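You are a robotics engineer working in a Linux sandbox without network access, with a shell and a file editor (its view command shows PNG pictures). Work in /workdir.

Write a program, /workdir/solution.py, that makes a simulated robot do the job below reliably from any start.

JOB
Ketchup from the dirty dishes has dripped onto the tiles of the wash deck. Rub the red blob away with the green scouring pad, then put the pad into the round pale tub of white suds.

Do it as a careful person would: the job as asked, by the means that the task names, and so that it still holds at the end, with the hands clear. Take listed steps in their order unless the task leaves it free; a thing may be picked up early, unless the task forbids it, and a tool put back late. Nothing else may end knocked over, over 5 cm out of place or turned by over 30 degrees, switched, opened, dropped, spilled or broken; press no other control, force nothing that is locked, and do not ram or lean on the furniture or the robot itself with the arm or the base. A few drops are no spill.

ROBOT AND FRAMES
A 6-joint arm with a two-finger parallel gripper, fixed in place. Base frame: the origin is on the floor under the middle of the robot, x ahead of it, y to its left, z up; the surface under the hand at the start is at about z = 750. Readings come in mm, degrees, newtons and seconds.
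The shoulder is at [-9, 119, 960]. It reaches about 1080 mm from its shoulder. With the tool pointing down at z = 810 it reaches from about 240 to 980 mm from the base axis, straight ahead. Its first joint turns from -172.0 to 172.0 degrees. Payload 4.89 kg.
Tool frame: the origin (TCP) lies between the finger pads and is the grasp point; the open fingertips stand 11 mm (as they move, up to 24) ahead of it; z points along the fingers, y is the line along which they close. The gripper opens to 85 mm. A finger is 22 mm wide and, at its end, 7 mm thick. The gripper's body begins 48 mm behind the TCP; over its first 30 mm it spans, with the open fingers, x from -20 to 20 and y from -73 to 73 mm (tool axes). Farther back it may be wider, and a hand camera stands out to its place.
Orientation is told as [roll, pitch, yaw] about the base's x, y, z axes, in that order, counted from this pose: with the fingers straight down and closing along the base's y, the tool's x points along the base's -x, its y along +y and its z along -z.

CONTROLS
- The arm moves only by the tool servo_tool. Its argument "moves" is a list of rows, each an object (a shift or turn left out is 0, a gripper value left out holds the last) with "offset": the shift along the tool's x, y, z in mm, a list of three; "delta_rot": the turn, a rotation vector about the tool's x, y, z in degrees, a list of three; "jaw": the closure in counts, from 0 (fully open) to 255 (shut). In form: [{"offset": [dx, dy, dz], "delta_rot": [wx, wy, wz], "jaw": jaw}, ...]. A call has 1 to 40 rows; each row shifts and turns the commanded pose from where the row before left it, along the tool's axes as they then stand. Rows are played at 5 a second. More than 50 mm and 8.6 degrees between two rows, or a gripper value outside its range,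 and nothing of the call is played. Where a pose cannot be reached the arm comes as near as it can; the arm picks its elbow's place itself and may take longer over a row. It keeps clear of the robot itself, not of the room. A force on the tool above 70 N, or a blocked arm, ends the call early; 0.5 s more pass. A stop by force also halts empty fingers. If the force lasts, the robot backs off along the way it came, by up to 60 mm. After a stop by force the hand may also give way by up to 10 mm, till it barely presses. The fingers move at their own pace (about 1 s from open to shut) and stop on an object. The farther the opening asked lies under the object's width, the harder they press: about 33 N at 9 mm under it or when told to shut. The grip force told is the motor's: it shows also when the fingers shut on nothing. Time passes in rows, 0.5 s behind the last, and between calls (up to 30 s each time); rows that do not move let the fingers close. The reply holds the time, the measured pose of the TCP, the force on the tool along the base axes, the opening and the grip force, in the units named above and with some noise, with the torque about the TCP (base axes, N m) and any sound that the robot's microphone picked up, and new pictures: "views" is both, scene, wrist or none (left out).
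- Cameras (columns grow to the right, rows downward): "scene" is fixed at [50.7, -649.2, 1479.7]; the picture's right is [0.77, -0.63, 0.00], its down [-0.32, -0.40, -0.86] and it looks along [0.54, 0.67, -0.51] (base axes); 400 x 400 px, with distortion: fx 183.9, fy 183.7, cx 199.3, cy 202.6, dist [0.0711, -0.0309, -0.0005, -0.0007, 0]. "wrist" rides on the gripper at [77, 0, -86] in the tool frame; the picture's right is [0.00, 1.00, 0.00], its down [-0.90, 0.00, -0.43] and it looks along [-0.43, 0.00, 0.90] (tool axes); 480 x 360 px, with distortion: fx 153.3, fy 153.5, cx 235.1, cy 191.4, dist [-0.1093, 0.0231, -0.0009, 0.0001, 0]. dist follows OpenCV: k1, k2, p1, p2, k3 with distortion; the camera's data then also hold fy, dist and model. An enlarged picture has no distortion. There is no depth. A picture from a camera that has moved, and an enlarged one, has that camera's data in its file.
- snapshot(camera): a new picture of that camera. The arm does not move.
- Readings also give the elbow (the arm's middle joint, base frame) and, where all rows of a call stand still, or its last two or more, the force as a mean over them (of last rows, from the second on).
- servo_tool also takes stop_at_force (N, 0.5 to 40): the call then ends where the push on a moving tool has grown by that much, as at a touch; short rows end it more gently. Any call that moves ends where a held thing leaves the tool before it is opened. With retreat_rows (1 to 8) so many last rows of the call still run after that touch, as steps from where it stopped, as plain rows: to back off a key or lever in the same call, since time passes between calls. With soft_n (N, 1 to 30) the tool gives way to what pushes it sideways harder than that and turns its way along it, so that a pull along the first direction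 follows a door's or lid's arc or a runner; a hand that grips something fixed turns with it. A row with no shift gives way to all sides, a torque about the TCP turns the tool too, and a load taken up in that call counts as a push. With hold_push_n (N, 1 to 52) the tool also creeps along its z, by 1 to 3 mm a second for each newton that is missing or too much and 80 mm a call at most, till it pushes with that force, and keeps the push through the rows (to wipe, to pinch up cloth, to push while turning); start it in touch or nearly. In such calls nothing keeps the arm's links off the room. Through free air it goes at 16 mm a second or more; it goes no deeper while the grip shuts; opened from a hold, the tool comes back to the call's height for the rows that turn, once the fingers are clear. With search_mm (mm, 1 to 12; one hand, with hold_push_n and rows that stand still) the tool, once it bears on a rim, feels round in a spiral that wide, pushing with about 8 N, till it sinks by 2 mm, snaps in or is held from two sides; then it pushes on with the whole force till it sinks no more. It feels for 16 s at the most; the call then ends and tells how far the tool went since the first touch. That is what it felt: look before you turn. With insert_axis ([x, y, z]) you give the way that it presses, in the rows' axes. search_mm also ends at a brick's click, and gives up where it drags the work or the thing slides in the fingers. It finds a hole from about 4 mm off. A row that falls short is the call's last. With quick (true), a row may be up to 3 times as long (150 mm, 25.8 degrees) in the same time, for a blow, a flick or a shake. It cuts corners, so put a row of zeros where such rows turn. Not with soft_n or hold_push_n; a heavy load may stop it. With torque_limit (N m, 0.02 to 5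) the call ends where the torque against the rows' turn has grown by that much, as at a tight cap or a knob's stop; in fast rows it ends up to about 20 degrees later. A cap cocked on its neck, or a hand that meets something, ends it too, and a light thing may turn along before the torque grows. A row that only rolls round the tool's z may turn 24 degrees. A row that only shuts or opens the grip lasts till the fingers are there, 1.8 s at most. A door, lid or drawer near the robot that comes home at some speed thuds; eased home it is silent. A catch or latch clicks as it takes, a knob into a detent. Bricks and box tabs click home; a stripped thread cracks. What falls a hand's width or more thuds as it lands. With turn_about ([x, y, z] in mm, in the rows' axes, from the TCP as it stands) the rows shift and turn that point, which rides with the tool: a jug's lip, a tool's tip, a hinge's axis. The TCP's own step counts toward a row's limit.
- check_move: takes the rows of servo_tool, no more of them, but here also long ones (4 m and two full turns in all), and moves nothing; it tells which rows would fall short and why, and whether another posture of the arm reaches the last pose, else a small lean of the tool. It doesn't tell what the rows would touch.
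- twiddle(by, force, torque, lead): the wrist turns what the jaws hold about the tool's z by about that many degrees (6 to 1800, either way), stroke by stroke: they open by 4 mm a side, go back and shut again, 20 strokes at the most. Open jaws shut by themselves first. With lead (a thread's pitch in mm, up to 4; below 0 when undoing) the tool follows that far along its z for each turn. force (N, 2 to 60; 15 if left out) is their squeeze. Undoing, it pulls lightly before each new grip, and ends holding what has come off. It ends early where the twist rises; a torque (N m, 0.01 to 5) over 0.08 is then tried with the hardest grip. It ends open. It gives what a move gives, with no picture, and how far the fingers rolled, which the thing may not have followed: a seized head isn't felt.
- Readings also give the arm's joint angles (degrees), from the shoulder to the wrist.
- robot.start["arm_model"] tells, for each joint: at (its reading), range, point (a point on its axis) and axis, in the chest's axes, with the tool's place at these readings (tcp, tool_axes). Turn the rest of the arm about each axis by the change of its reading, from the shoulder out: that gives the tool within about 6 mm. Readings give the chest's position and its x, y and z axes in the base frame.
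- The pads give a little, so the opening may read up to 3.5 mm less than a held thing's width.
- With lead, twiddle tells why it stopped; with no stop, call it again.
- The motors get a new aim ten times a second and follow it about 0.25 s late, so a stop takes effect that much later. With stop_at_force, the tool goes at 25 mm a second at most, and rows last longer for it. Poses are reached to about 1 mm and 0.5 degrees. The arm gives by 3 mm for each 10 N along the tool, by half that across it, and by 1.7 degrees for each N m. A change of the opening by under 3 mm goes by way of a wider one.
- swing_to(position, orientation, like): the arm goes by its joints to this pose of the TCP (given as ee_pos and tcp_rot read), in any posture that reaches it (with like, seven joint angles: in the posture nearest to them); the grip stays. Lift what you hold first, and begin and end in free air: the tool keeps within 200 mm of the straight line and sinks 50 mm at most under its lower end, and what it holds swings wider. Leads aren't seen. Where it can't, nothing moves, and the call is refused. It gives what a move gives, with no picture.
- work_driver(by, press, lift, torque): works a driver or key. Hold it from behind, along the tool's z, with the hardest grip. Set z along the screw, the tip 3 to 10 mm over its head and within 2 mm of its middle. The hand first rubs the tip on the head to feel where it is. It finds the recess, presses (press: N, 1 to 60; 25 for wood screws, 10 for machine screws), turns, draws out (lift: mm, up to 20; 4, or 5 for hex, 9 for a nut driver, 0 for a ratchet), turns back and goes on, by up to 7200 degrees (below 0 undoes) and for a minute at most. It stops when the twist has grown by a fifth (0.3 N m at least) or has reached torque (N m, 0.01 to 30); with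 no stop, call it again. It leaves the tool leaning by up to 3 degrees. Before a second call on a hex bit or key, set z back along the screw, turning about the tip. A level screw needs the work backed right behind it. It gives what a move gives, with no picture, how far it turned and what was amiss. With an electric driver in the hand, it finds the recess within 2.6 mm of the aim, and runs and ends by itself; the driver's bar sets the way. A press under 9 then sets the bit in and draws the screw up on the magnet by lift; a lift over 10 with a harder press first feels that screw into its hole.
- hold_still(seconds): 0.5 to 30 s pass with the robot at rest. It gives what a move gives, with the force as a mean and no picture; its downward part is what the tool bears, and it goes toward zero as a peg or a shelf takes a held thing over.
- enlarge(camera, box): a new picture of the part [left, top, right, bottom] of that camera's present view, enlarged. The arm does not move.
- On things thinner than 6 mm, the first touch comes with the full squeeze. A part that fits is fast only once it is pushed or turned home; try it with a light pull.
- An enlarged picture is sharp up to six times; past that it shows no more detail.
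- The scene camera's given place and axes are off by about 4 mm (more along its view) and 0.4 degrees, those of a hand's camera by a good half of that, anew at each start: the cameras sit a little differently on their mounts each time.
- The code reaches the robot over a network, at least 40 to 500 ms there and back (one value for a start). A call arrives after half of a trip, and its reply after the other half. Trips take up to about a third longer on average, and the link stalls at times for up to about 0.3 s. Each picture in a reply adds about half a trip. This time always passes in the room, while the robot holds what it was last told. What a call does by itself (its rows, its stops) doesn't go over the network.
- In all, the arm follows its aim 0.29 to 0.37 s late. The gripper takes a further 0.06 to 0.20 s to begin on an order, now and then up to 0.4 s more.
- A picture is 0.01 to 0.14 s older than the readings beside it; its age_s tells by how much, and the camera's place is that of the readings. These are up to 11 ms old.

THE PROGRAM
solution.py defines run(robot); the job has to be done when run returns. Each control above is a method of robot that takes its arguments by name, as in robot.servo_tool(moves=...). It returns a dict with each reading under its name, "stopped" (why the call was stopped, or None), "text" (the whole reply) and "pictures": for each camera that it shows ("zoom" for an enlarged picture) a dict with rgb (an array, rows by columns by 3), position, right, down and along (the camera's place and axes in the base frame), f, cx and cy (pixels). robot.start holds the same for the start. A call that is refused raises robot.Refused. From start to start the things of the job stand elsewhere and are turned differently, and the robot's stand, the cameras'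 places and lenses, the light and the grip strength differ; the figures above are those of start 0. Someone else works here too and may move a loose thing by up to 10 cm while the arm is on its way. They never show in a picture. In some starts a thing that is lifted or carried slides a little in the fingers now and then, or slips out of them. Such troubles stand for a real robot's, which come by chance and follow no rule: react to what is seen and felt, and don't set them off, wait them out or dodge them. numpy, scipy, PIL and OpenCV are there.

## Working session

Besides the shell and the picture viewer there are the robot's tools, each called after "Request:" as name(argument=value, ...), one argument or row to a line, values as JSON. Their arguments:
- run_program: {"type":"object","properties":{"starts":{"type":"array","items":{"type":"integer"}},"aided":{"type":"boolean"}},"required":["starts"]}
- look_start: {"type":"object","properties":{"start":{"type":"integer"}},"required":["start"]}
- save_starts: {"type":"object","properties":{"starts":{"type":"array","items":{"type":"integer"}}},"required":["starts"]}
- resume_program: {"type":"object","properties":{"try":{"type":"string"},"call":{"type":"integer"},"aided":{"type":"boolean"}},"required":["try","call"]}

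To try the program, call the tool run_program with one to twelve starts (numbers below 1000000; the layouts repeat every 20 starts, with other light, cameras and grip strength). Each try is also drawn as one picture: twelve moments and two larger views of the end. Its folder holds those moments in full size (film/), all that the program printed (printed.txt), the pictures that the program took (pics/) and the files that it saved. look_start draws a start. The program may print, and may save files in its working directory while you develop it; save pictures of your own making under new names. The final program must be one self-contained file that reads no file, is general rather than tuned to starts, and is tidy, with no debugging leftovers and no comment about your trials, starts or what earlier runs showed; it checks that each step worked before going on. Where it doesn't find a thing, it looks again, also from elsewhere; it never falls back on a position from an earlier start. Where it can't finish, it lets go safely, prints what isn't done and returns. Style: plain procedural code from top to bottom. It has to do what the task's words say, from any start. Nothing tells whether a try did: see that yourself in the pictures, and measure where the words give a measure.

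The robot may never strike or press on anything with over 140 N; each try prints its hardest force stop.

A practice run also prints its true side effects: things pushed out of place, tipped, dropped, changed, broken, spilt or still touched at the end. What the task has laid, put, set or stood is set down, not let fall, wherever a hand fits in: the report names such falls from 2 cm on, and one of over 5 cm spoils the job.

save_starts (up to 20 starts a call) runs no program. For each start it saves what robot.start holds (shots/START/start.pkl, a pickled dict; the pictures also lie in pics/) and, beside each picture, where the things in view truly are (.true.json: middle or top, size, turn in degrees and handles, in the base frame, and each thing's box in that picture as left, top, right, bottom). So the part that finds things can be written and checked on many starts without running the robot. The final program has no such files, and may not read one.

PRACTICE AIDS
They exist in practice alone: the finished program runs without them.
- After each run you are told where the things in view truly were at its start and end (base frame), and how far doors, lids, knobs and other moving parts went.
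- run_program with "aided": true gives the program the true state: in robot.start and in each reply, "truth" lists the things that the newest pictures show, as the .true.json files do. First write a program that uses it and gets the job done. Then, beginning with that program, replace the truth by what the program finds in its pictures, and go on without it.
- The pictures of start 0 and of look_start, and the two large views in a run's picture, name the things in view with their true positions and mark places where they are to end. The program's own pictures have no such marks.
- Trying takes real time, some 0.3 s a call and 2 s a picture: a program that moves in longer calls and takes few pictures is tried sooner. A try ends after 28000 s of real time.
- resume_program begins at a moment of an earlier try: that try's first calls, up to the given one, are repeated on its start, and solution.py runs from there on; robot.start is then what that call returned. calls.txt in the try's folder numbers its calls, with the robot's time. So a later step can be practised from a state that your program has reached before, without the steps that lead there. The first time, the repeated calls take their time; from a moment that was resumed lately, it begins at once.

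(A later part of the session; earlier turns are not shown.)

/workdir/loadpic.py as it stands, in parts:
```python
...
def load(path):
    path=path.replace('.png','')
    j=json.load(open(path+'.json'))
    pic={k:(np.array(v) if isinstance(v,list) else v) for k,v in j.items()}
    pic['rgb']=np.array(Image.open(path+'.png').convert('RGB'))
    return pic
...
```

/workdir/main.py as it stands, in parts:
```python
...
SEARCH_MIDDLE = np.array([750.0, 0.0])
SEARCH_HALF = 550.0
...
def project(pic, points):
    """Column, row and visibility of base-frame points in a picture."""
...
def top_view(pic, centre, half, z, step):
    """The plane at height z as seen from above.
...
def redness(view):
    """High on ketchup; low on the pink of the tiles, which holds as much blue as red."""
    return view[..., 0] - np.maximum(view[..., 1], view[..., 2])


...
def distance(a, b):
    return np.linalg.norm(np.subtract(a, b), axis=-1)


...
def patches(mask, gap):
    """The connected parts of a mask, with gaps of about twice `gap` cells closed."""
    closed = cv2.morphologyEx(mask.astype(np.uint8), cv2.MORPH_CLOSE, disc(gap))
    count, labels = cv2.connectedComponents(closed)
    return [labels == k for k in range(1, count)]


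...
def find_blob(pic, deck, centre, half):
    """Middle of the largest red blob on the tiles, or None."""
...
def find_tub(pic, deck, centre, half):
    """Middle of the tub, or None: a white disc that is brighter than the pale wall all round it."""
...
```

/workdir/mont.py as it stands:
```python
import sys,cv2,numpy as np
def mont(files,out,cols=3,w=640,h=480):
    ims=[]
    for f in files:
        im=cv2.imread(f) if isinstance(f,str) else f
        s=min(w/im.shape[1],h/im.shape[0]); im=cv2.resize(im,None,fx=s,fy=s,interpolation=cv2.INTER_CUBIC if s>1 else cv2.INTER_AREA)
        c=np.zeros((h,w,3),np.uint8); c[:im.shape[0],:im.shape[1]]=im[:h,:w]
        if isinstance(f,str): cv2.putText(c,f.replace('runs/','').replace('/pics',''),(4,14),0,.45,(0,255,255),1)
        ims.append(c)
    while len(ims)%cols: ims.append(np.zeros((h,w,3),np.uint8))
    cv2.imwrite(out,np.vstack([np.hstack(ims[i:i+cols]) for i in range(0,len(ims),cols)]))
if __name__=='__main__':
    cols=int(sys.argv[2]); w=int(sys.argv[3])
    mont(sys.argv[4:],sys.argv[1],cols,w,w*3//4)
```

```bash
cd /workdir && cat solution.py
```

```text
"""Rub the ketchup off the wash deck with the scouring pad, then put the pad into the tub of suds.

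The pad is soft. It is gripped deep and firmly whenever it is lifted, and by its shoulders, flat on
the tiles, while it rubs. Lengths are in mm, angles in degrees, forces in N, places in the base frame.
The dict `job` holds the robot, its last reply, its commanded pose and where things were last seen.
"""
import cv2
import numpy as np
from scipy.spatial.transform import Rotation

NOMINAL_DECK_Z = 750.0
PAD_MID_HEIGHT = 12.0
TUB_RADIUS = 103.0
SUDS_HEIGHT = 54.0
SUDS_RADII = (84.0, 88.0, 92.0)
KETCHUP_REDNESS = 0.13

FINGERS_DOWN = np.diag([-1.0, 1.0, -1.0])
HAND_HALF_SIZE = np.array([25.0, 75.0])
OPEN_TIP_LEAD = 11.0
JAW_PER_MM = 3.0
RUB_JAW = 165
FIRM_JAW = 205
FIRM_GRIP_FORCE = 4.0

# Heights of the TCP above the deck.
LOOKOUT_HEIGHT = 335.0
CLEAR_HEIGHT = 120.0
LOW_HEIGHT = 57.0
DRAG_HEIGHT = 40.0
SET_DOWN_HEIGHT = 34.0
RUB_GRIP_HEIGHT = 33.5
RUB_HEIGHT = 31.0
FIRM_GRIP_HEIGHT = 25.0

LOOKOUTS = ((790, 40), (650, 180), (650, -160), (520, 0), (820, 220), (820, -160))
SEARCH_MIDDLE = np.array([750.0, 0.0])
SEARCH_HALF = 550.0
RUB_RADII = (8.0, 18.0, 28.0)
INSPECT_RADIUS = 75.0
PARK_DISTANCE = 130.0
MAX_RUBS = 4
MAX_ATTEMPTS = 8


# ---------------------------------------------------------------- seeing

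def project(pic, points):
    """Column, row and visibility of base-frame points in a picture."""
    ray = np.asarray(points, float) - pic["position"]
    depth = np.maximum(ray @ pic["along"], 1e-3)
    x, y = ray @ pic["right"] / depth, ray @ pic["down"] / depth
    r2 = x * x + y * y
    if pic.get("dist") is not None:
        k1, k2, p1, p2, k3 = pic["dist"]
        gain = 1 + r2 * (k1 + r2 * (k2 + r2 * k3))
        x, y = (x * gain + 2 * p1 * x * y + p2 * (r2 + 2 * x * x),
                y * gain + p1 * (r2 + 2 * y * y) + 2 * p2 * x * y)
    col, row = pic["cx"] + pic["f"] * x, pic["cy"] + pic.get("fy", pic["f"]) * y
    rows, cols = np.shape(pic["rgb"])[:2]
    return col, row, (r2 < 4) & (col >= 0) & (col <= cols - 1) & (row >= 0) & (row <= rows - 1)


def top_view(pic, centre, half, z, step):
    """The plane at height z as seen from above.

    Returns the log colour of each cell relative to the pale tiles, its xy, and whether it is in view.
    """
    ticks = np.arange(-half, half + step / 2, step)
    xy = np.dstack(np.meshgrid(centre[0] + ticks, centre[1] + ticks, indexing="ij"))
    col, row, seen = project(pic, np.dstack([xy, np.full(xy.shape[:2], z)]))
    rgb = np.log(np.asarray(pic["rgb"], np.float32) + 12)
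    light = rgb.mean(axis=2)
    pale = (light >= np.percentile(light, 50)) & (light <= np.percentile(light, 85))
    rgb -= np.median(rgb[pale], axis=0)
    view = cv2.remap(rgb, np.where(seen, col, -9).astype(np.float32),
                     np.where(seen, row, -9).astype(np.float32), cv2.INTER_LINEAR)
    return view, xy, seen


def greenness(view):
    """High on the pad; zero on what is too dark to have a colour, such as the fingers."""
    return (view[..., 1] - np.maximum(view[..., 0], view[..., 2])) * (view[..., 1] > -1.5)


def redness(view):
    """High on ketchup; low on the pink of the tiles, which holds as much blue as red."""
    return view[..., 0] - np.maximum(view[..., 1], view[..., 2])


def paleness(view):
    return (view.mean(axis=2) > -0.7) & (np.ptp(view, axis=2) < 0.25)


def disc(radius):
    size = 2 * max(1, round(radius)) + 1
    return cv2.getStructuringElement(cv2.MORPH_ELLIPSE, (size, size))


def distance(a, b):
    return np.linalg.norm(np.subtract(a, b), axis=-1)


def filtered(image, kernel):
    return cv2.filter2D(image.astype(np.float32), -1, kernel.astype(np.float32),
                        borderType=cv2.BORDER_CONSTANT)


def patches(mask, gap):
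    """The connected parts of a mask, with gaps of about twice `gap` cells closed."""
    closed = cv2.morphologyEx(mask.astype(np.uint8), cv2.MORPH_CLOSE, disc(gap))
    count, labels = cv2.connectedComponents(closed)
    return [labels == k for k in range(1, count)]


def lies_on_tiles(patch, view, seen, step):
    """Whether a patch is wholly in view and has mostly pale ground round it."""
    inner = cv2.dilate(patch.astype(np.uint8), disc(5 / step)) > 0
    outer = cv2.dilate(patch.astype(np.uint8), disc(16 / step)) > 0
    if not seen[inner].all() or inner[[0, -1]].any() or inner[:, [0, -1]].any():
        return False
    return paleness(view)[outer & ~inner & seen].mean() > 0.55


def find_blob(pic, deck, centre, half):
    """Middle of the largest red blob on the tiles, or None."""
    step = 2.0
    view, xy, seen = top_view(pic, centre, half, deck + 1, step)
    red = redness(view)
    blobs = [patch for patch in patches(seen & (red > KETCHUP_REDNESS), 2)
             if 150 < patch.sum() * step ** 2 < 5000 and red[patch].max() > 0.3
             and lies_on_tiles(patch, view, seen, step)]
    return xy[max(blobs, key=np.sum)].mean(axis=0) if blobs else None


def find_stain(pic, deck, centre):
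    """Middle of the largest patch near `centre` that is not bare tile (red, or hidden by the pad), or None."""
    step = 0.5
    view, xy, seen = top_view(pic, centre, INSPECT_RADIUS, deck + 0.5, step)
    view = cv2.GaussianBlur(view, (0, 0), 1.0)
    near = seen & (distance(xy, centre) < INSPECT_RADIUS)
    red = near & (redness(view) > KETCHUP_REDNESS) & (view[..., 0] > -1.2)
    hidden = near & (greenness(view) > 0.14) & (distance(xy, centre) < 40)
    stains = [patch for patch in patches(red | hidden, 10) if patch.sum() * step ** 2 > 2]
    return xy[max(stains, key=np.sum)].mean(axis=0) if stains else None


def find_pad(pic, deck, centre, half):
    """Middle of the pad where it lies on the deck and the direction of its long side, or None.

    Its grass green holds about as much blue as red, unlike the blue-green of plastic ware.
    """
    step = 1.0 if half < 200 else 2.5
    view, xy, seen = top_view(pic, centre, half, deck + PAD_MID_HEIGHT, step)
    green = greenness(view)
    found = []
    for patch in patches(seen & (green > 0.07), 4 / step):
        if not 1000 < patch.sum() * step ** 2 < 7000:
            continue
        blue_over_red = np.median(view[patch, 2] - view[patch, 0])
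        if np.percentile(green[patch], 80) < 0.14 or abs(blue_over_red) > 0.2:
            continue
        outline = cv2.convexHull(xy[patch].astype(np.float32))[:, 0]
        if max(cv2.minAreaRect(outline)[1]) < 120 and lies_on_tiles(patch, view, seen, step):
            moments = cv2.moments(outline)
            middle = np.array([moments["m10"], moments["m01"]]) / moments["m00"]
            yaw = np.degrees(np.arctan2(2 * moments["mu11"], moments["mu20"] - moments["mu02"])) / 2
            found.append({"xy": middle, "yaw": yaw})
    return min(found, key=lambda pad: distance(pad["xy"], centre), default=None)


def find_tub(pic, deck, centre, half):
    """Middle of the tub, or None: a white disc that is brighter than the pale wall all round it."""
    step = 2.5
    view, xy, seen = top_view(pic, centre, half + TUB_RADIUS, deck + SUDS_HEIGHT, step)
    usable = cv2.erode((seen & paleness(view)).astype(np.uint8), disc(2)).astype(np.float32)
    light = cv2.GaussianBlur(view[..., :2].mean(axis=2), (0, 0), 1.0)
    slope = np.array(np.gradient(light)) / step
    slope *= usable / np.maximum(np.hypot(*slope), 0.006)
    ticks = np.arange(-40, 41) * step
    offset = np.array(np.meshgrid(ticks, ticks, indexing="ij"))
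    spoke = np.maximum(np.hypot(*offset), 1e-6)
    plain = filtered(usable, (spoke < 75) / np.sum(spoke < 75)) > 0.4
    score = np.zeros(light.shape)
    for radius in SUDS_RADII:
        ring = np.exp(-0.5 * ((spoke - radius) / 2.0) ** 2)
        ring /= ring.sum()
        inward = -sum(filtered(slope[k], ring * offset[k] / spoke) for k in (0, 1))
        score = np.maximum(score, plain * inward / np.maximum(filtered(usable, ring), 0.55))
    best = np.unravel_index(score.argmax(), score.shape)
    return xy[best] if score[best] > 0.86 else None


def pad_lies_in_tub(pic, deck, tub):
    """Whether the pad's green shows in the suds, well inside the rim."""
    view, xy, seen = top_view(pic, tub, TUB_RADIUS, deck + SUDS_HEIGHT, 1.0)
    green = seen & (distance(xy, tub) < TUB_RADIUS) & (greenness(view) > 0.1)
    return green.sum() > 400 and distance(xy[green].mean(axis=0), tub) < 75


# ---------------------------------------------------------------- moving

def measured_pose(reply):
    turn = Rotation.from_euler("xyz", reply["tcp_rot"], degrees=True)
    return np.array(reply["ee_pos"], float), turn.as_matrix() @ FINGERS_DOWN


def bearing(vector):
    return np.degrees(np.arctan2(vector[1], vector[0]))


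def unit(vector):
    return vector / max(np.linalg.norm(vector), 1e-6)


def same_line(yaw):
    """The yaw between -90 and 90 at which the fingers close along the same line."""
    return (yaw + 90) % 180 - 90


def tool_axes(yaw, lean=0.0, towards=0.0):
    """Fingers down and turned by `yaw`, their tips leaning out by `lean` towards a bearing."""
    tilt = Rotation.from_euler("zyz", [yaw - towards, -lean, towards], degrees=True)
    return tilt.as_matrix() @ FINGERS_DOWN


def rows_between(start, start_axes, end, end_axes, step, turn_step=7.0):
    """Rows that lead the tool evenly, in a straight line, from one pose to another."""
    turn = Rotation.from_matrix(start_axes.T @ end_axes).as_rotvec(degrees=True)
    count = int(np.ceil(max(distance(end, start) / step, np.linalg.norm(turn) / turn_step, 1)))
    rows = []
    for k in range(count):
        axes = start_axes @ Rotation.from_rotvec(turn * k / count, degrees=True).as_matrix()
        rows.append({"offset": (axes.T @ (end - start) / count).tolist(), "delta_rot": (turn / count).tolist()})
    return rows


def play(job, rows, **options):
    """Play rows and let the arm settle. False if a touch or the loss of the pad stopped it.

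    If the arm ends more than a little off its aim, the next move starts from where it is.
    """
    rows = rows + [{}, {}]
    for first in range(0, len(rows), 40):
        job["reply"] = job["robot"].servo_tool(moves=rows[first:first + 40], **options)
        if job["reply"]["stopped"]:
            break
    at, axes = measured_pose(job["reply"])
    slack = 0.0 if job["reply"]["stopped"] else 1.5
    job["at"] = np.clip(job["at"], at - slack, at + slack)
    if np.degrees(Rotation.from_matrix(job["axes"].T @ axes).magnitude()) > 0.7:
        job["axes"] = axes
    return not job["reply"]["stopped"]


def follow(job, places, height, axes, step, **options):
    """Lead the TCP through places at one height above the deck."""
    rows = []
    for xy in places:
        point = np.append(xy, job["deck"] + height)
        rows += rows_between(job["at"], job["axes"], point, axes, step)
        job["at"], job["axes"] = point, axes
    return play(job, rows, **options)


def in_reach(job, xy, height, axes):
    rows = rows_between(job["at"], job["axes"], np.append(xy, job["deck"] + height), axes, 150.0, 30.0)
    return "every row is in reach" in job["robot"].check_move(moves=rows)["text"]


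def least_lean(job, xy, height, yaw, leans=(0, 8, 16, 24, 32, 40)):
    """The most upright tool axes with which the arm reaches a place, or None."""
    for lean in leans:
        axes = tool_axes(yaw, lean, bearing(xy))
        if in_reach(job, xy, height, axes):
            return axes
    return None


def go(job, xy, height, yaw=None, step=35.0, **options):
    """Move straight to a place, as upright as the reach allows. False if it did not get there."""
    if yaw is not None:
        job["yaw"] = yaw
    axes = least_lean(job, xy, height, job["yaw"])
    return axes is not None and follow(job, [xy], height, axes, step, **options)


def go_vertically(job, height, step=15.0, **options):
    return go(job, job["at"][:2], height, step=step, **options)


def tcp_height(job):
    return job["reply"]["ee_pos"][2] - job["deck"]


def move_fingers(job, first, last, rows):
    """Change the closure in steps, so that the soft pad does not jump."""
    return play(job, [{"jaw": int(jaw)} for jaw in np.linspace(first, last, rows)])


def holding(job, force=1.0):
    """Whether the fingers press on the pad with at least this force."""
    return job["reply"]["grip_force"] > force and 10 < job["reply"]["gripper_width"] < 45


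def let_go(job):
    """Open the fingers gently where they are and rise clear of everything."""
    closure = np.clip(255 - JAW_PER_MM * job["reply"]["gripper_width"], 0, 255)
    if closure > 10:
        move_fingers(job, closure, 0, 6)
    if tcp_height(job) < CLEAR_HEIGHT - 10:
        go_vertically(job, CLEAR_HEIGHT)


def set_down(job):
    """Lower the pad onto the deck, if it is still in the fingers, and let go."""
    if holding(job) and tcp_height(job) > SET_DOWN_HEIGHT + 2:
        go_vertically(job, SET_DOWN_HEIGHT, step=5.0, stop_at_force=4)
    let_go(job)


# ---------------------------------------------------------------- looking

def wrist_picture(job):
    return job["robot"].snapshot(camera="wrist")["pictures"]["wrist"]


def search(job, find):
    """Look over the deck from one place after another until `find` sees its thing.

    Returns what it found and the picture, or two Nones.
    """
    for xy in LOOKOUTS:
        job["yaw"] = 0.0
        axes = least_lean(job, xy, LOOKOUT_HEIGHT, 0.0, leans=(8, 16, 24))
        if axes is not None and follow(job, [xy], LOOKOUT_HEIGHT, axes, 40.0):
            pic = wrist_picture(job)
            found = find(pic, job["deck"], SEARCH_MIDDLE, SEARCH_HALF)
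            if found is not None:
                return found, pic
    return None, None


def watch_tub(job, pic):
    """Take note if a picture shows that the tub has been moved."""
    tub = find_tub(pic, job["deck"], job["tub"], 130.0)
    if tub is not None and distance(tub, job["tub"]) > 25:
        job["tub"] = tub


def locate_pad(job):
    """Measure the pad from just above it, following it if it has moved. False if it is not on the deck."""
    for _ in range(5):
        pad = None
        if job["pad"] is not None:
            guess = job["pad"]["xy"]
            go(job, guess - 20 * unit(guess), CLEAR_HEIGHT, job["pad"]["yaw"])
            pic = wrist_picture(job)
            watch_tub(job, pic)
            pad = find_pad(pic, job["deck"], guess, 180.0)
            if pad is not None and distance(pad["xy"], guess) < 25:
                job["pad"] = pad
                return distance(pad["xy"], job["tub"]) > TUB_RADIUS
        job["pad"] = pad or search(job, find_pad)[0]
        if job["pad"] is None:
            break
    return False


def inspect_tiles(job):
    """Look closely at the blob's place. Returns where to rub, or None if the tiles are seen clean."""
    blob = job["blob"]
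    if not go(job, blob + (40, 0), CLEAR_HEIGHT, 0.0, views="wrist"):
        return blob
    pic = job["reply"]["pictures"]["wrist"]
    watch_tub(job, pic)
    corners = [(blob[0] + dx, blob[1] + dy, job["deck"])
               for dx in (-INSPECT_RADIUS, INSPECT_RADIUS) for dy in (-INSPECT_RADIUS, INSPECT_RADIUS)]
    col, row, _ = project(pic, corners)
    box = [max(0, int(col.min())), max(0, int(row.min())), int(col.max()), int(row.max())]
    zoom = job["robot"].enlarge(camera="wrist", box=box)["pictures"]["zoom"]
    return find_stain(zoom, job["deck"], blob)


# ---------------------------------------------------------------- handling the pad

def tub_gap(job, xy, yaw):
    """Room between the tub's rim and a hand that stands low over a place."""
    offset = np.abs(tool_axes(yaw)[:2, :2].T @ (job["tub"] - xy))
    return np.linalg.norm(np.maximum(offset - HAND_HALF_SIZE, 0)) - TUB_RADIUS


def parking_place(job):
    """A place beside the blob, on the side away from the tub, where the pad can wait."""
    return job["blob"] + PARK_DISTANCE * unit(job["blob"] - job["tub"])


def drag_into_the_open(job):
    """Rest the fingertips lightly on the pad and slide it to where an upright hand can grip it."""
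    xy = job["pad"]["xy"]
    way = unit(parking_place(job) - xy)
    yaw = bearing(xy)
    if distance(xy, job["tub"]) < TUB_RADIUS + 90:
        way = unit(way + 1.5 * unit(xy - job["tub"]))
        yaw = same_line(bearing(xy - job["tub"]))
    move_fingers(job, 0, RUB_JAW, 2)
    if go(job, xy, CLEAR_HEIGHT, yaw):
        axes = job["axes"]
        if (follow(job, [xy], LOW_HEIGHT, axes, 10.0, stop_at_force=3)
                and follow(job, [xy], DRAG_HEIGHT, axes, 3.0, stop_at_force=7)):
            follow(job, [xy + 100 * way], DRAG_HEIGHT, axes, 5.0, stop_at_force=7)
            job["pad"]["xy"] = job["at"][:2]
        go_vertically(job, CLEAR_HEIGHT)
    let_go(job)


def feel_deck(job, xy, axes):
    """Touch the deck lightly with the open fingertips to learn its height."""
    follow(job, [xy], OPEN_TIP_LEAD - 10, axes, 2.0, stop_at_force=3)
    error = tcp_height(job) - OPEN_TIP_LEAD
    if job["reply"]["stopped"] and abs(error) < 8:
        job["deck"] += error
        job["deck_felt"] = True


def straddle_pad(job, height):
    """Bring the open fingers down on both sides of the pad that was just located.

    A pad that is too far off or hemmed in is dragged into the open instead, for the next attempt.
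    """
    xy, yaw = job["pad"]["xy"], job["pad"]["yaw"]
    too_far = not in_reach(job, xy + 10 * unit(xy), height, tool_axes(yaw))
    if too_far or tub_gap(job, xy, yaw) < 5 or job["blocked"] >= 2:
        job["blocked"] = 0
        drag_into_the_open(job)
        return False
    job["blocked"] += 1
    if not (go(job, xy, CLEAR_HEIGHT, yaw) and go_vertically(job, LOW_HEIGHT, stop_at_force=3, views="wrist")):
        return False
    pad = find_pad(job["reply"]["pictures"]["wrist"], job["deck"], xy, 120.0)
    if pad is None or distance(pad["xy"], xy) > 15:
        return False
    xy, axes = pad["xy"], tool_axes(yaw)
    follow(job, [xy], LOW_HEIGHT, axes, 10.0)
    if not follow(job, [xy], height, axes, 5.0, stop_at_force=3):
        return False
    if not job["deck_felt"]:
        feel_deck(job, xy, axes)
        follow(job, [xy], height, axes, 8.0)
    if abs(tcp_height(job) - height) > 0.8:
        job["at"][2] = job["reply"]["ee_pos"][2]
        follow(job, [xy], height, axes, 8.0)
    job["blocked"] = 0
    return True


def pick_up_pad(job):
    """Grip the located pad firmly and lift it a little. On failure the hand ends open and clear."""
    if (straddle_pad(job, FIRM_GRIP_HEIGHT)
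            and move_fingers(job, 70, FIRM_JAW, 6) and holding(job, FIRM_GRIP_FORCE)
            and go_vertically(job, LOW_HEIGHT, step=8.0) and holding(job, FIRM_GRIP_FORCE)):
        return True
    set_down(job)
    return False


def lay_pad_on(job, stain):
    """Carry the held pad to a stain and set it down there, turned so that the hand keeps off the tub."""
    yaws = [same_line(job["yaw"] + turn) for turn in (0, 30, -30, 60, -60, 90)]
    yaw = max(yaws, key=lambda option: min(tub_gap(job, stain, option), max(RUB_RADII) + 10))
    way_is_free = distance(np.linspace(job["at"][:2], stain, 20), job["tub"]).min() > TUB_RADIUS + 65
    arrived = way_is_free and go(job, stain, LOW_HEIGHT, yaw, step=10.0, stop_at_force=3)
    if not arrived and holding(job) and go_vertically(job, CLEAR_HEIGHT):
        go(job, stain, CLEAR_HEIGHT, yaw, step=25.0)
    job["pad"] = {"xy": job["at"][:2], "yaw": job["yaw"]}
    set_down(job)


def rub(job, stain):
    """Press the located pad on the tiles, rub widening circles over a stain and slide the pad aside."""
    rubbed = straddle_pad(job, RUB_GRIP_HEIGHT) and move_fingers(job, 70, RUB_JAW, 4) and holding(job)
    if rubbed:
        axes = tool_axes(job["yaw"])
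        angles = np.linspace(0, 4 * np.pi, 25)
        for radius in RUB_RADII:
            circle = stain + radius * np.column_stack([np.cos(angles), np.sin(angles)])
            circle = [xy for xy in circle if tub_gap(job, xy, job["yaw"]) > 3]
            rubbed = rubbed and follow(job, circle, RUB_HEIGHT, axes, 15.0, stop_at_force=8) and holding(job)
        if holding(job):
            follow(job, [parking_place(job)], RUB_HEIGHT, axes, 10.0, stop_at_force=8)
            go_vertically(job, SET_DOWN_HEIGHT)
        job["pad"] = {"xy": job["at"][:2], "yaw": job["yaw"]}
    let_go(job)
    return rubbed


def hover_over_tub(job):
    """Bring the held pad over the middle of the tub, following the tub if it has moved."""
    side_looks = [(70, 0), (40, 80), (40, -80)]
    for _ in range(6):
        if not (go(job, job["tub"], CLEAR_HEIGHT, step=25.0, views="wrist") and holding(job)):
            return False
        tub = find_tub(job["reply"]["pictures"]["wrist"], job["deck"], job["tub"], 150.0)
        if tub is not None and distance(tub, job["tub"]) < 12:
            return True
        while tub is None and side_looks and holding(job):
            go(job, job["tub"] + side_looks.pop(0), CLEAR_HEIGHT + 50, step=25.0)
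            tub = find_tub(wrist_picture(job), job["deck"], job["tub"], 150.0)
        if tub is None:
            return False
        job["tub"] = tub
    return False


def lay_pad_in_tub(job):
    """Lower the held pad into the suds and let go; if that can't be done, set it back on the deck."""
    in_suds = False
    if go_vertically(job, CLEAR_HEIGHT) and holding(job, FIRM_GRIP_FORCE) and hover_over_tub(job):
        go_vertically(job, SUDS_HEIGHT, step=5.0, stop_at_force=4)
        in_suds = tcp_height(job) < SUDS_HEIGHT + 15
    if in_suds or not holding(job):
        let_go(job)
    else:
        go_vertically(job, CLEAR_HEIGHT)
        go(job, parking_place(job), CLEAR_HEIGHT, step=25.0)
        set_down(job)
    job["pad"] = None


# ---------------------------------------------------------------- the job

def clean_tiles(job):
    """Rub until no red is seen. Returns how often the pad rubbed and whether the tiles are clean."""
    stain = inspect_tiles(job)
    if stain is None:
        stain = job["blob"]
    rubs = 0
    for _ in range(MAX_RUBS + MAX_ATTEMPTS):
        if rubs == MAX_RUBS or not locate_pad(job):
            break
        if distance(job["pad"]["xy"], stain) > 35:
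            if pick_up_pad(job):
                lay_pad_on(job, stain)
        elif rub(job, stain):
            rubs += 1
            stain = inspect_tiles(job)
            if stain is None:
                return rubs, True
    return rubs, False


def put_pad_in_tub(job):
    """Returns whether the pad is seen in the tub, with the hand high above the deck."""
    for attempt in range(MAX_ATTEMPTS + 1):
        tub, pic = search(job, find_tub)
        if tub is None:
            break
        job["tub"] = tub
        if pad_lies_in_tub(pic, job["deck"], tub):
            return True
        if attempt == MAX_ATTEMPTS or not locate_pad(job):
            break
        if pick_up_pad(job):
            lay_pad_in_tub(job)
    return False


def do_job(job):
    """Returns what is not done, or None."""
    job["blob"], _ = search(job, find_blob)
    if job["blob"] is None:
        return "no ketchup was found, so nothing is rubbed and the pad is not in the tub"
    job["tub"], pic = search(job, find_tub)
    if job["tub"] is None:
        return "the tub was not found, so nothing is rubbed and the pad is not in the tub"
    job["pad"] = find_pad(pic, job["deck"], SEARCH_MIDDLE, SEARCH_HALF)
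    rubs, clean = clean_tiles(job)
    if rubs == 0:
        return "the pad could not be found or gripped, so the ketchup is still there and the pad is not in the tub"
    if not put_pad_in_tub(job):
        return "the pad is not seen in the tub" + ("" if clean else ", and some red is left on the tiles")
    return None if clean else "some red is left on the tiles"


def run(robot):
    at, axes = measured_pose(robot.start)
    job = {"robot": robot, "reply": robot.start, "at": at, "axes": axes, "yaw": 0.0,
           "deck": NOMINAL_DECK_Z, "deck_felt": False, "blocked": 0, "blob": None, "pad": None, "tub": None}
    try:
        undone = do_job(job)
    except robot.Refused as refusal:
        undone = f"the job was broken off, as the robot refused a call ({refusal})"
        job["reply"] = robot.hold_still(seconds=0.5)
        job["at"], job["axes"] = measured_pose(job["reply"])
        set_down(job)
    print(f"Not done: {undone}." if undone else "Done: the tiles are clean and the pad is in the tub.")
```

View /workdir/v/m.png

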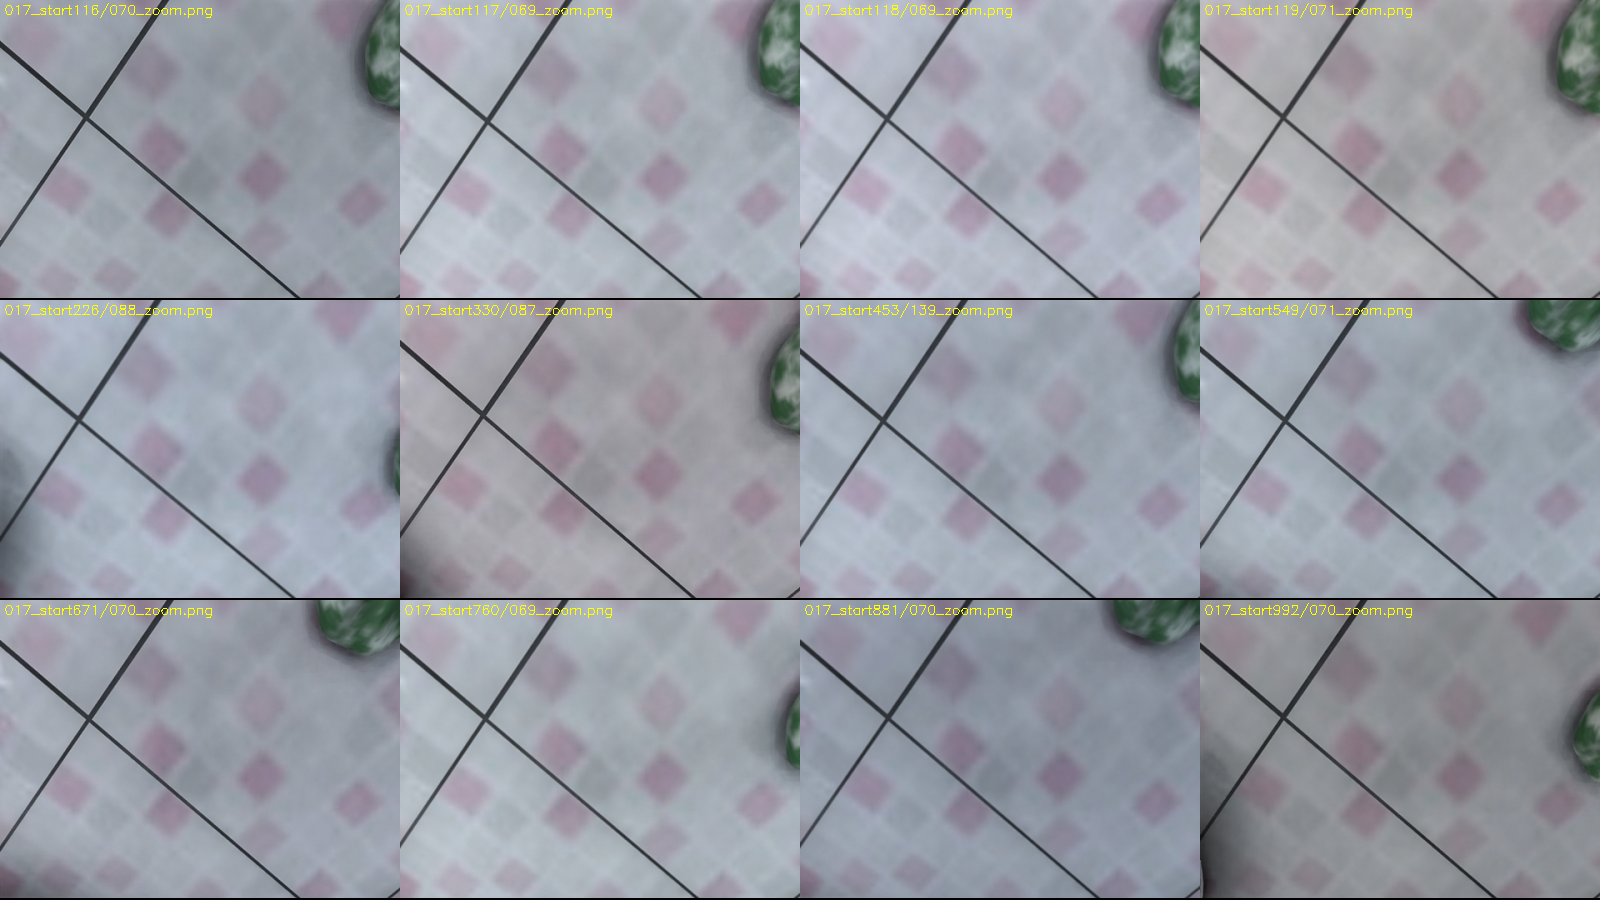

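View /workdir/runs/017_start453/film.png

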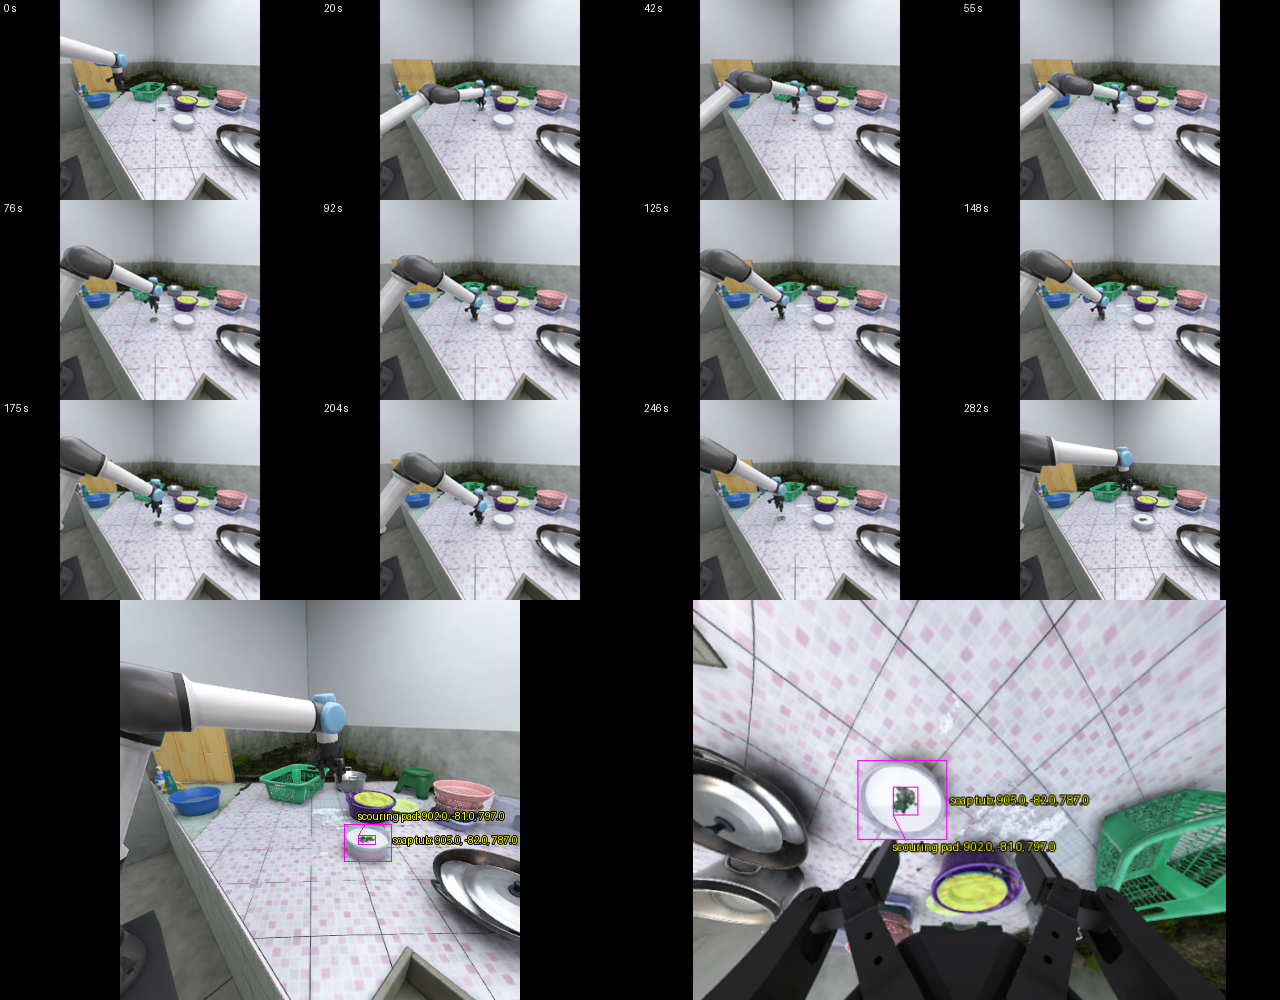

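```bash
cd /workdir && python3 mont.py v/m.png 3 520 runs/017_start453/pics/010_zoom.png runs/017_start453/pics/086_zoom.png runs/017_start453/pics/139_zoom.png runs/017_start453/pics/058_wrist.png runs/017_start453/pics/064_wrist.png runs/017_start453/pics/085_wrist.png runs/017_start453/pics/089_wrist.png runs/017_start453/pics/115_wrist.png runs/017_start453/pics/120_wrist.png; cat runs/017_start453/calls.txt | cut -c1-160 | sed -n 45,115p; cat loadpic.py; cat margins.py
```

```text
45 72.2 s servo_tool
46 72.3 s check_move
47 73.6 s servo_tool
48 73.8 s snapshot
49 74.2 s check_move
50 74.3 s check_move
51 75.7 s servo_tool
52 75.8 s check_move
53 79.5 s servo_tool
54 80.9 s servo_tool
55 83.1 s servo_tool
56 86.2 s servo_tool
57 92.4 s servo_tool
58 102.8 s servo_tool
59 118.3 s servo_tool
60 125.3 s servo_tool
61 125.4 s check_move
62 126.8 s servo_tool
63 129.9 s servo_tool
64 130.0 s check_move
65 132.4 s servo_tool
66 132.5 s check_move
67 134.6 s servo_tool
68 135.1 s enlarge
69 135.3 s check_move
70 137.5 s servo_tool
71 137.6 s snapshot
72 138.1 s check_move
73 138.2 s check_move
74 139.5 s servo_tool
75 139.6 s check_move
76 143.3 s servo_tool
77 144.9 s servo_tool
78 147.5 s servo_tool
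79 148.8 s servo_tool
80 153.8 s servo_tool
81 153.9 s check_move
82 155.9 s servo_tool
83 156.2 s check_move
84 164.9 s servo_tool
85 165.1 s check_move
86 167.2 s servo_tool
87 170.5 s servo_tool
88 170.7 s check_move
89 173.0 s servo_tool
90 173.1 s check_move
91 174.5 s servo_tool
92 174.6 s snapshot
93 175.0 s check_move
94 175.1 s check_move
95 176.4 s servo_tool
96 176.6 s check_move
97 180.2 s servo_tool
98 181.7 s servo_tool
99 183.8 s servo_tool
100 187.2 s servo_tool
101 193.4 s servo_tool
102 203.8 s servo_tool
103 219.4 s servo_tool
104 228.6 s servo_tool
105 228.7 s check_move
106 230.0 s servo_tool
107 233.4 s servo_tool
108 233.5 s check_move
109 235.8 s servo_tool
110 235.9 s check_move
111 238.1 s servo_tool
112 238.5 s enlarge
113 238.7 s check_move
114 241.2 s servo_tool
115 241.4 s snapshot
import json,numpy as np
from PIL import Image
def load(path):
    path=path.replace('.png','')
    j=json.load(open(path+'.json'))
    pic={k:(np.array(v) if isinstance(v,list) else v) for k,v in j.items()}
    pic['rgb']=np.array(Image.open(path+'.png').convert('RGB'))
    return pic
def foot(pic,z=750):
    h,w=pic['rgb'].shape[:2]
    d=pic['along']+pic['right']*(w/2-pic['cx'])/pic['f']+pic['down']*(h/2-pic['cy'])/pic['f']
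    return (pic['position']+d*(z-pic['position'][2])/d[2])[:2]
import glob,re,sys,numpy as np,cv2
from loadpic import *
src=open('main.py').read().replace("    return xy[best] if score[best] > 0.82 else None","    return xy[best],score[best],score[distance(xy,xy[best])>30].max()")
M={}; exec(src,M); globals().update({k:v for k,v in M.items() if not k.startswith('__')})
from multiprocessing import Pool
def one(d):
    fs=sorted(glob.glob(d+'/pics/*_wrist.png'))
    pic=load(fs[1]); out=d[5:]
    t,s,s2=find_tub(pic,750,SEARCH_MIDDLE,SEARCH_HALF); out+=f' tub {s:.2f}/{s2:.2f}'
    hov=[load(f) for f in fs]; hov=[p for p in hov if abs(p['position'][2]-956)<6 and distance(p['position'][:2],t)<95]
    out+=' hover '+','.join(f'{find_tub(p,750,t,150)[1]:.2f}' for p in hov[-1:])
    view,xy,seen=top_view(pic,SEARCH_MIDDLE,SEARCH_HALF,751,2.); red=redness(view)
    def ring(patch,view,seen,step):
        inner = cv2.dilate(patch.astype(np.uint8), disc(5 / step)) > 0
        outer = cv2.dilate(patch.astype(np.uint8), disc(16 / step)) > 0
        return paleness(view)[outer & ~inner & seen].mean()
    out+=' red:'
    for p in patches(seen&(red>.13),2):
        if p.sum()*4>100 and red[p].max()>.2 and ring(p,view,seen,2.)>.2: out+=f' [{xy[p].mean(0).round()} a{p.sum()*4} m{red[p].max():.2f} r{ring(p,view,seen,2.):.2f}]'
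    view,xy,seen=top_view(pic,SEARCH_MIDDLE,SEARCH_HALF,762,2.5); g=greenness(view); out+=' green:'
    for p in patches(seen&(g>.07),1.6):
        if 700<p.sum()*6.25<9000 and ring(p,view,seen,2.5)>.2: out+=f' [{xy[p].mean(0).round()} a{p.sum()*6.25:.0f} g{np.percentile(g[p],80):.2f} br{np.median(view[p,2]-view[p,0]):.2f} r{ring(p,view,seen,2.5):.2f}]'
    return out
if __name__=='__main__':
    ds=sorted(sum([glob.glob(f'runs/{a}_start*') for a in sys.argv[1:]],[]))
    for o in Pool(4).map(one,ds): print(o)
```

View /workdir/v/m.png

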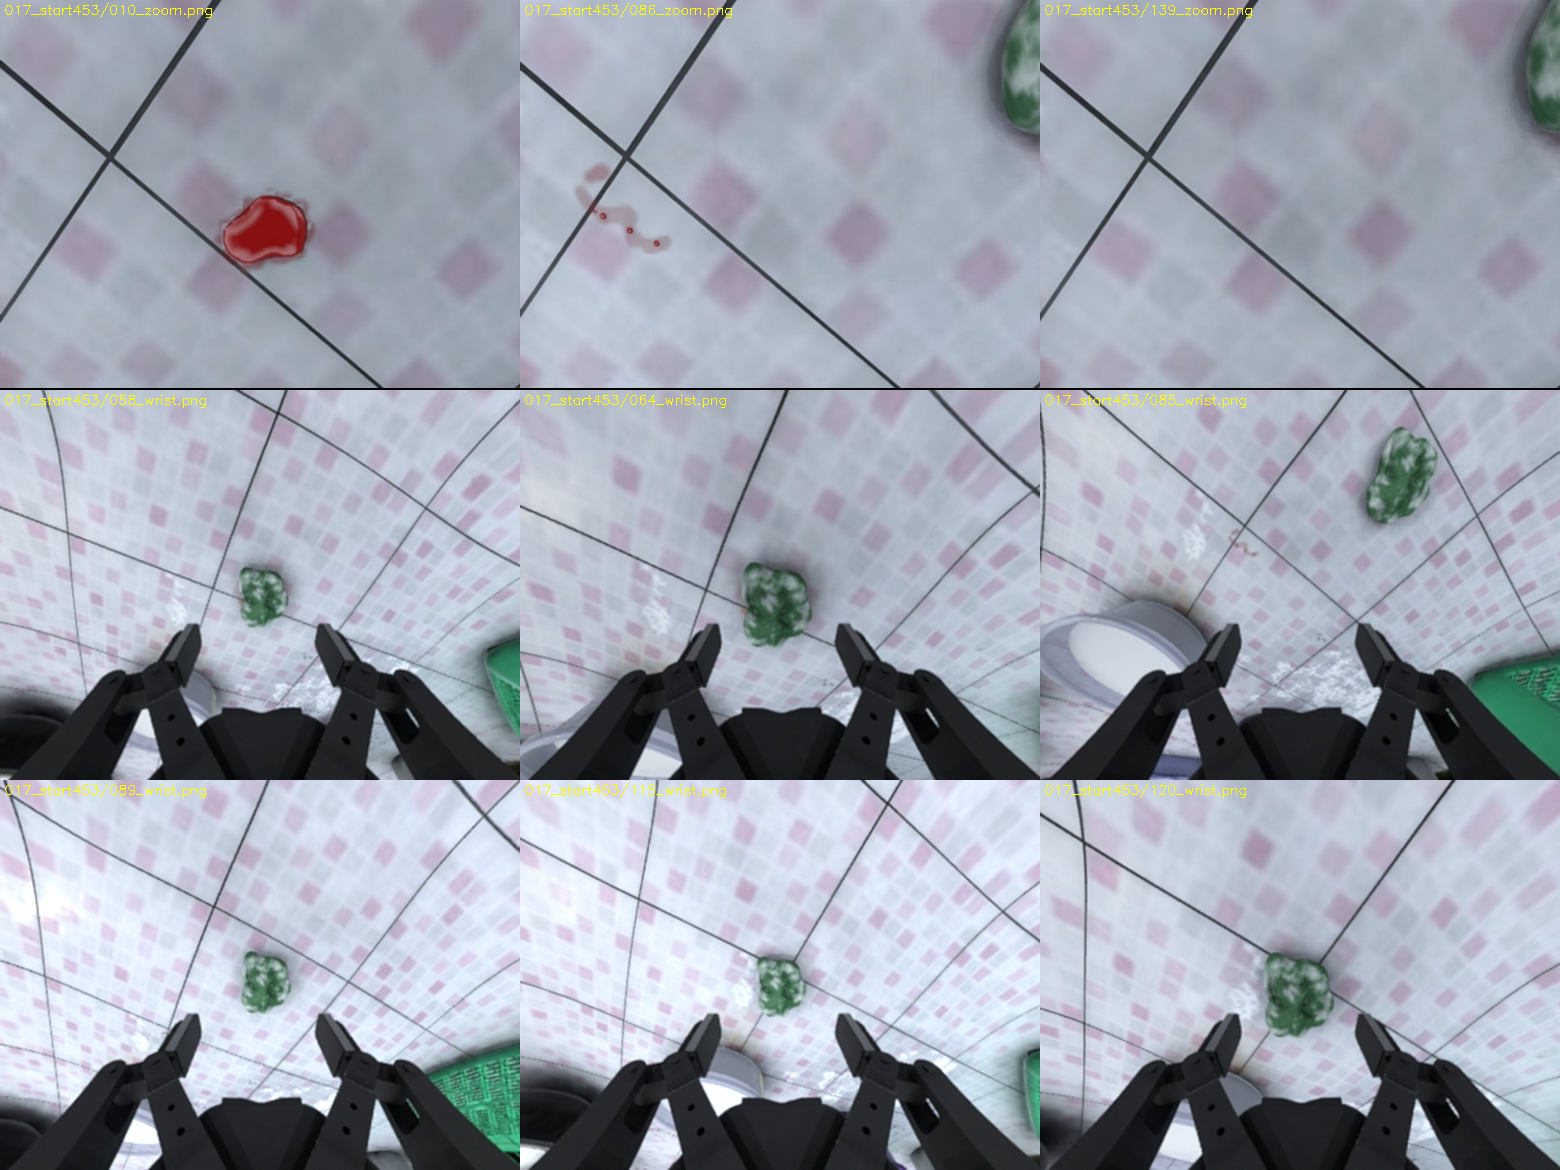

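```bash
cd /workdir && cat > wide.py <<'E'
import sys,glob,numpy as np,cv2
from loadpic import *
from main import *
from PIL import Image
def topimg(pic,c,half,step=0.5):
    ticks=np.arange(-half,half+step/2,step)
    xy=np.dstack(np.meshgrid(c[0]+ticks,c[1]+ticks,indexing='ij'))
    col,row,seen=project(pic,np.dstack([xy,np.full(xy.shape[:2],750.5)]))
    return cv2.remap(pic['rgb'],np.where(seen,col,-9).astype(np.float32),np.where(seen,row,-9).astype(np.float32),cv2.INTER_CUBIC)
ims=[]
for f in sys.argv[1:]:
    pic=load(f); d=f.split('/pics')[0]
    first=load(sorted(glob.glob(d+'/pics/*_wrist.png'))[1])
    b=find_blob(first,750,SEARCH_MIDDLE,SEARCH_HALF); t=find_tub(first,750,SEARCH_MIDDLE,SEARCH_HALF)
    im=topimg(pic,b,170).copy()
    view,xy,seen=top_view(pic,b,170,750.5,0.5); view=cv2.GaussianBlur(view,(0,0),1.0)
    red=seen&(redness(view)>0.13)&(view[...,0]>-1.2)
    print(f,b.round(),t.round(),[(xy[p].mean(0).round().tolist(),p.sum()*.25,round(float(distance(xy[p],b).min())),round(float(distance(xy[p],t).max()))) for p in patches(red,10) if p.sum()*.25>2])
    cv2.circle(im,(340,340),150,(0,0,255),1)
    ims.append(im)
Image.fromarray(np.hstack(ims)).save('v/wide.png')
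E
python3 wide.py runs/017_start453/pics/085_wrist.png runs/017_start453/pics/138_wrist.png
```

```text
runs/017_start453/pics/085_wrist.png [749. 150.] [904. -80.] [([743.0, 78.0], np.float64(29.5), 69, 228), ([749.0, 89.0], np.float64(10.25), 60, 231), ([755.0, 99.0], np.float64(8.25), 50, 235), ([837.0, -18.0], np.float64(44.25), 187, 97)]
runs/017_start453/pics/138_wrist.png [749. 150.] [904. -80.] [([837.0, -18.0], np.float64(41.75), 187, 97)]
```

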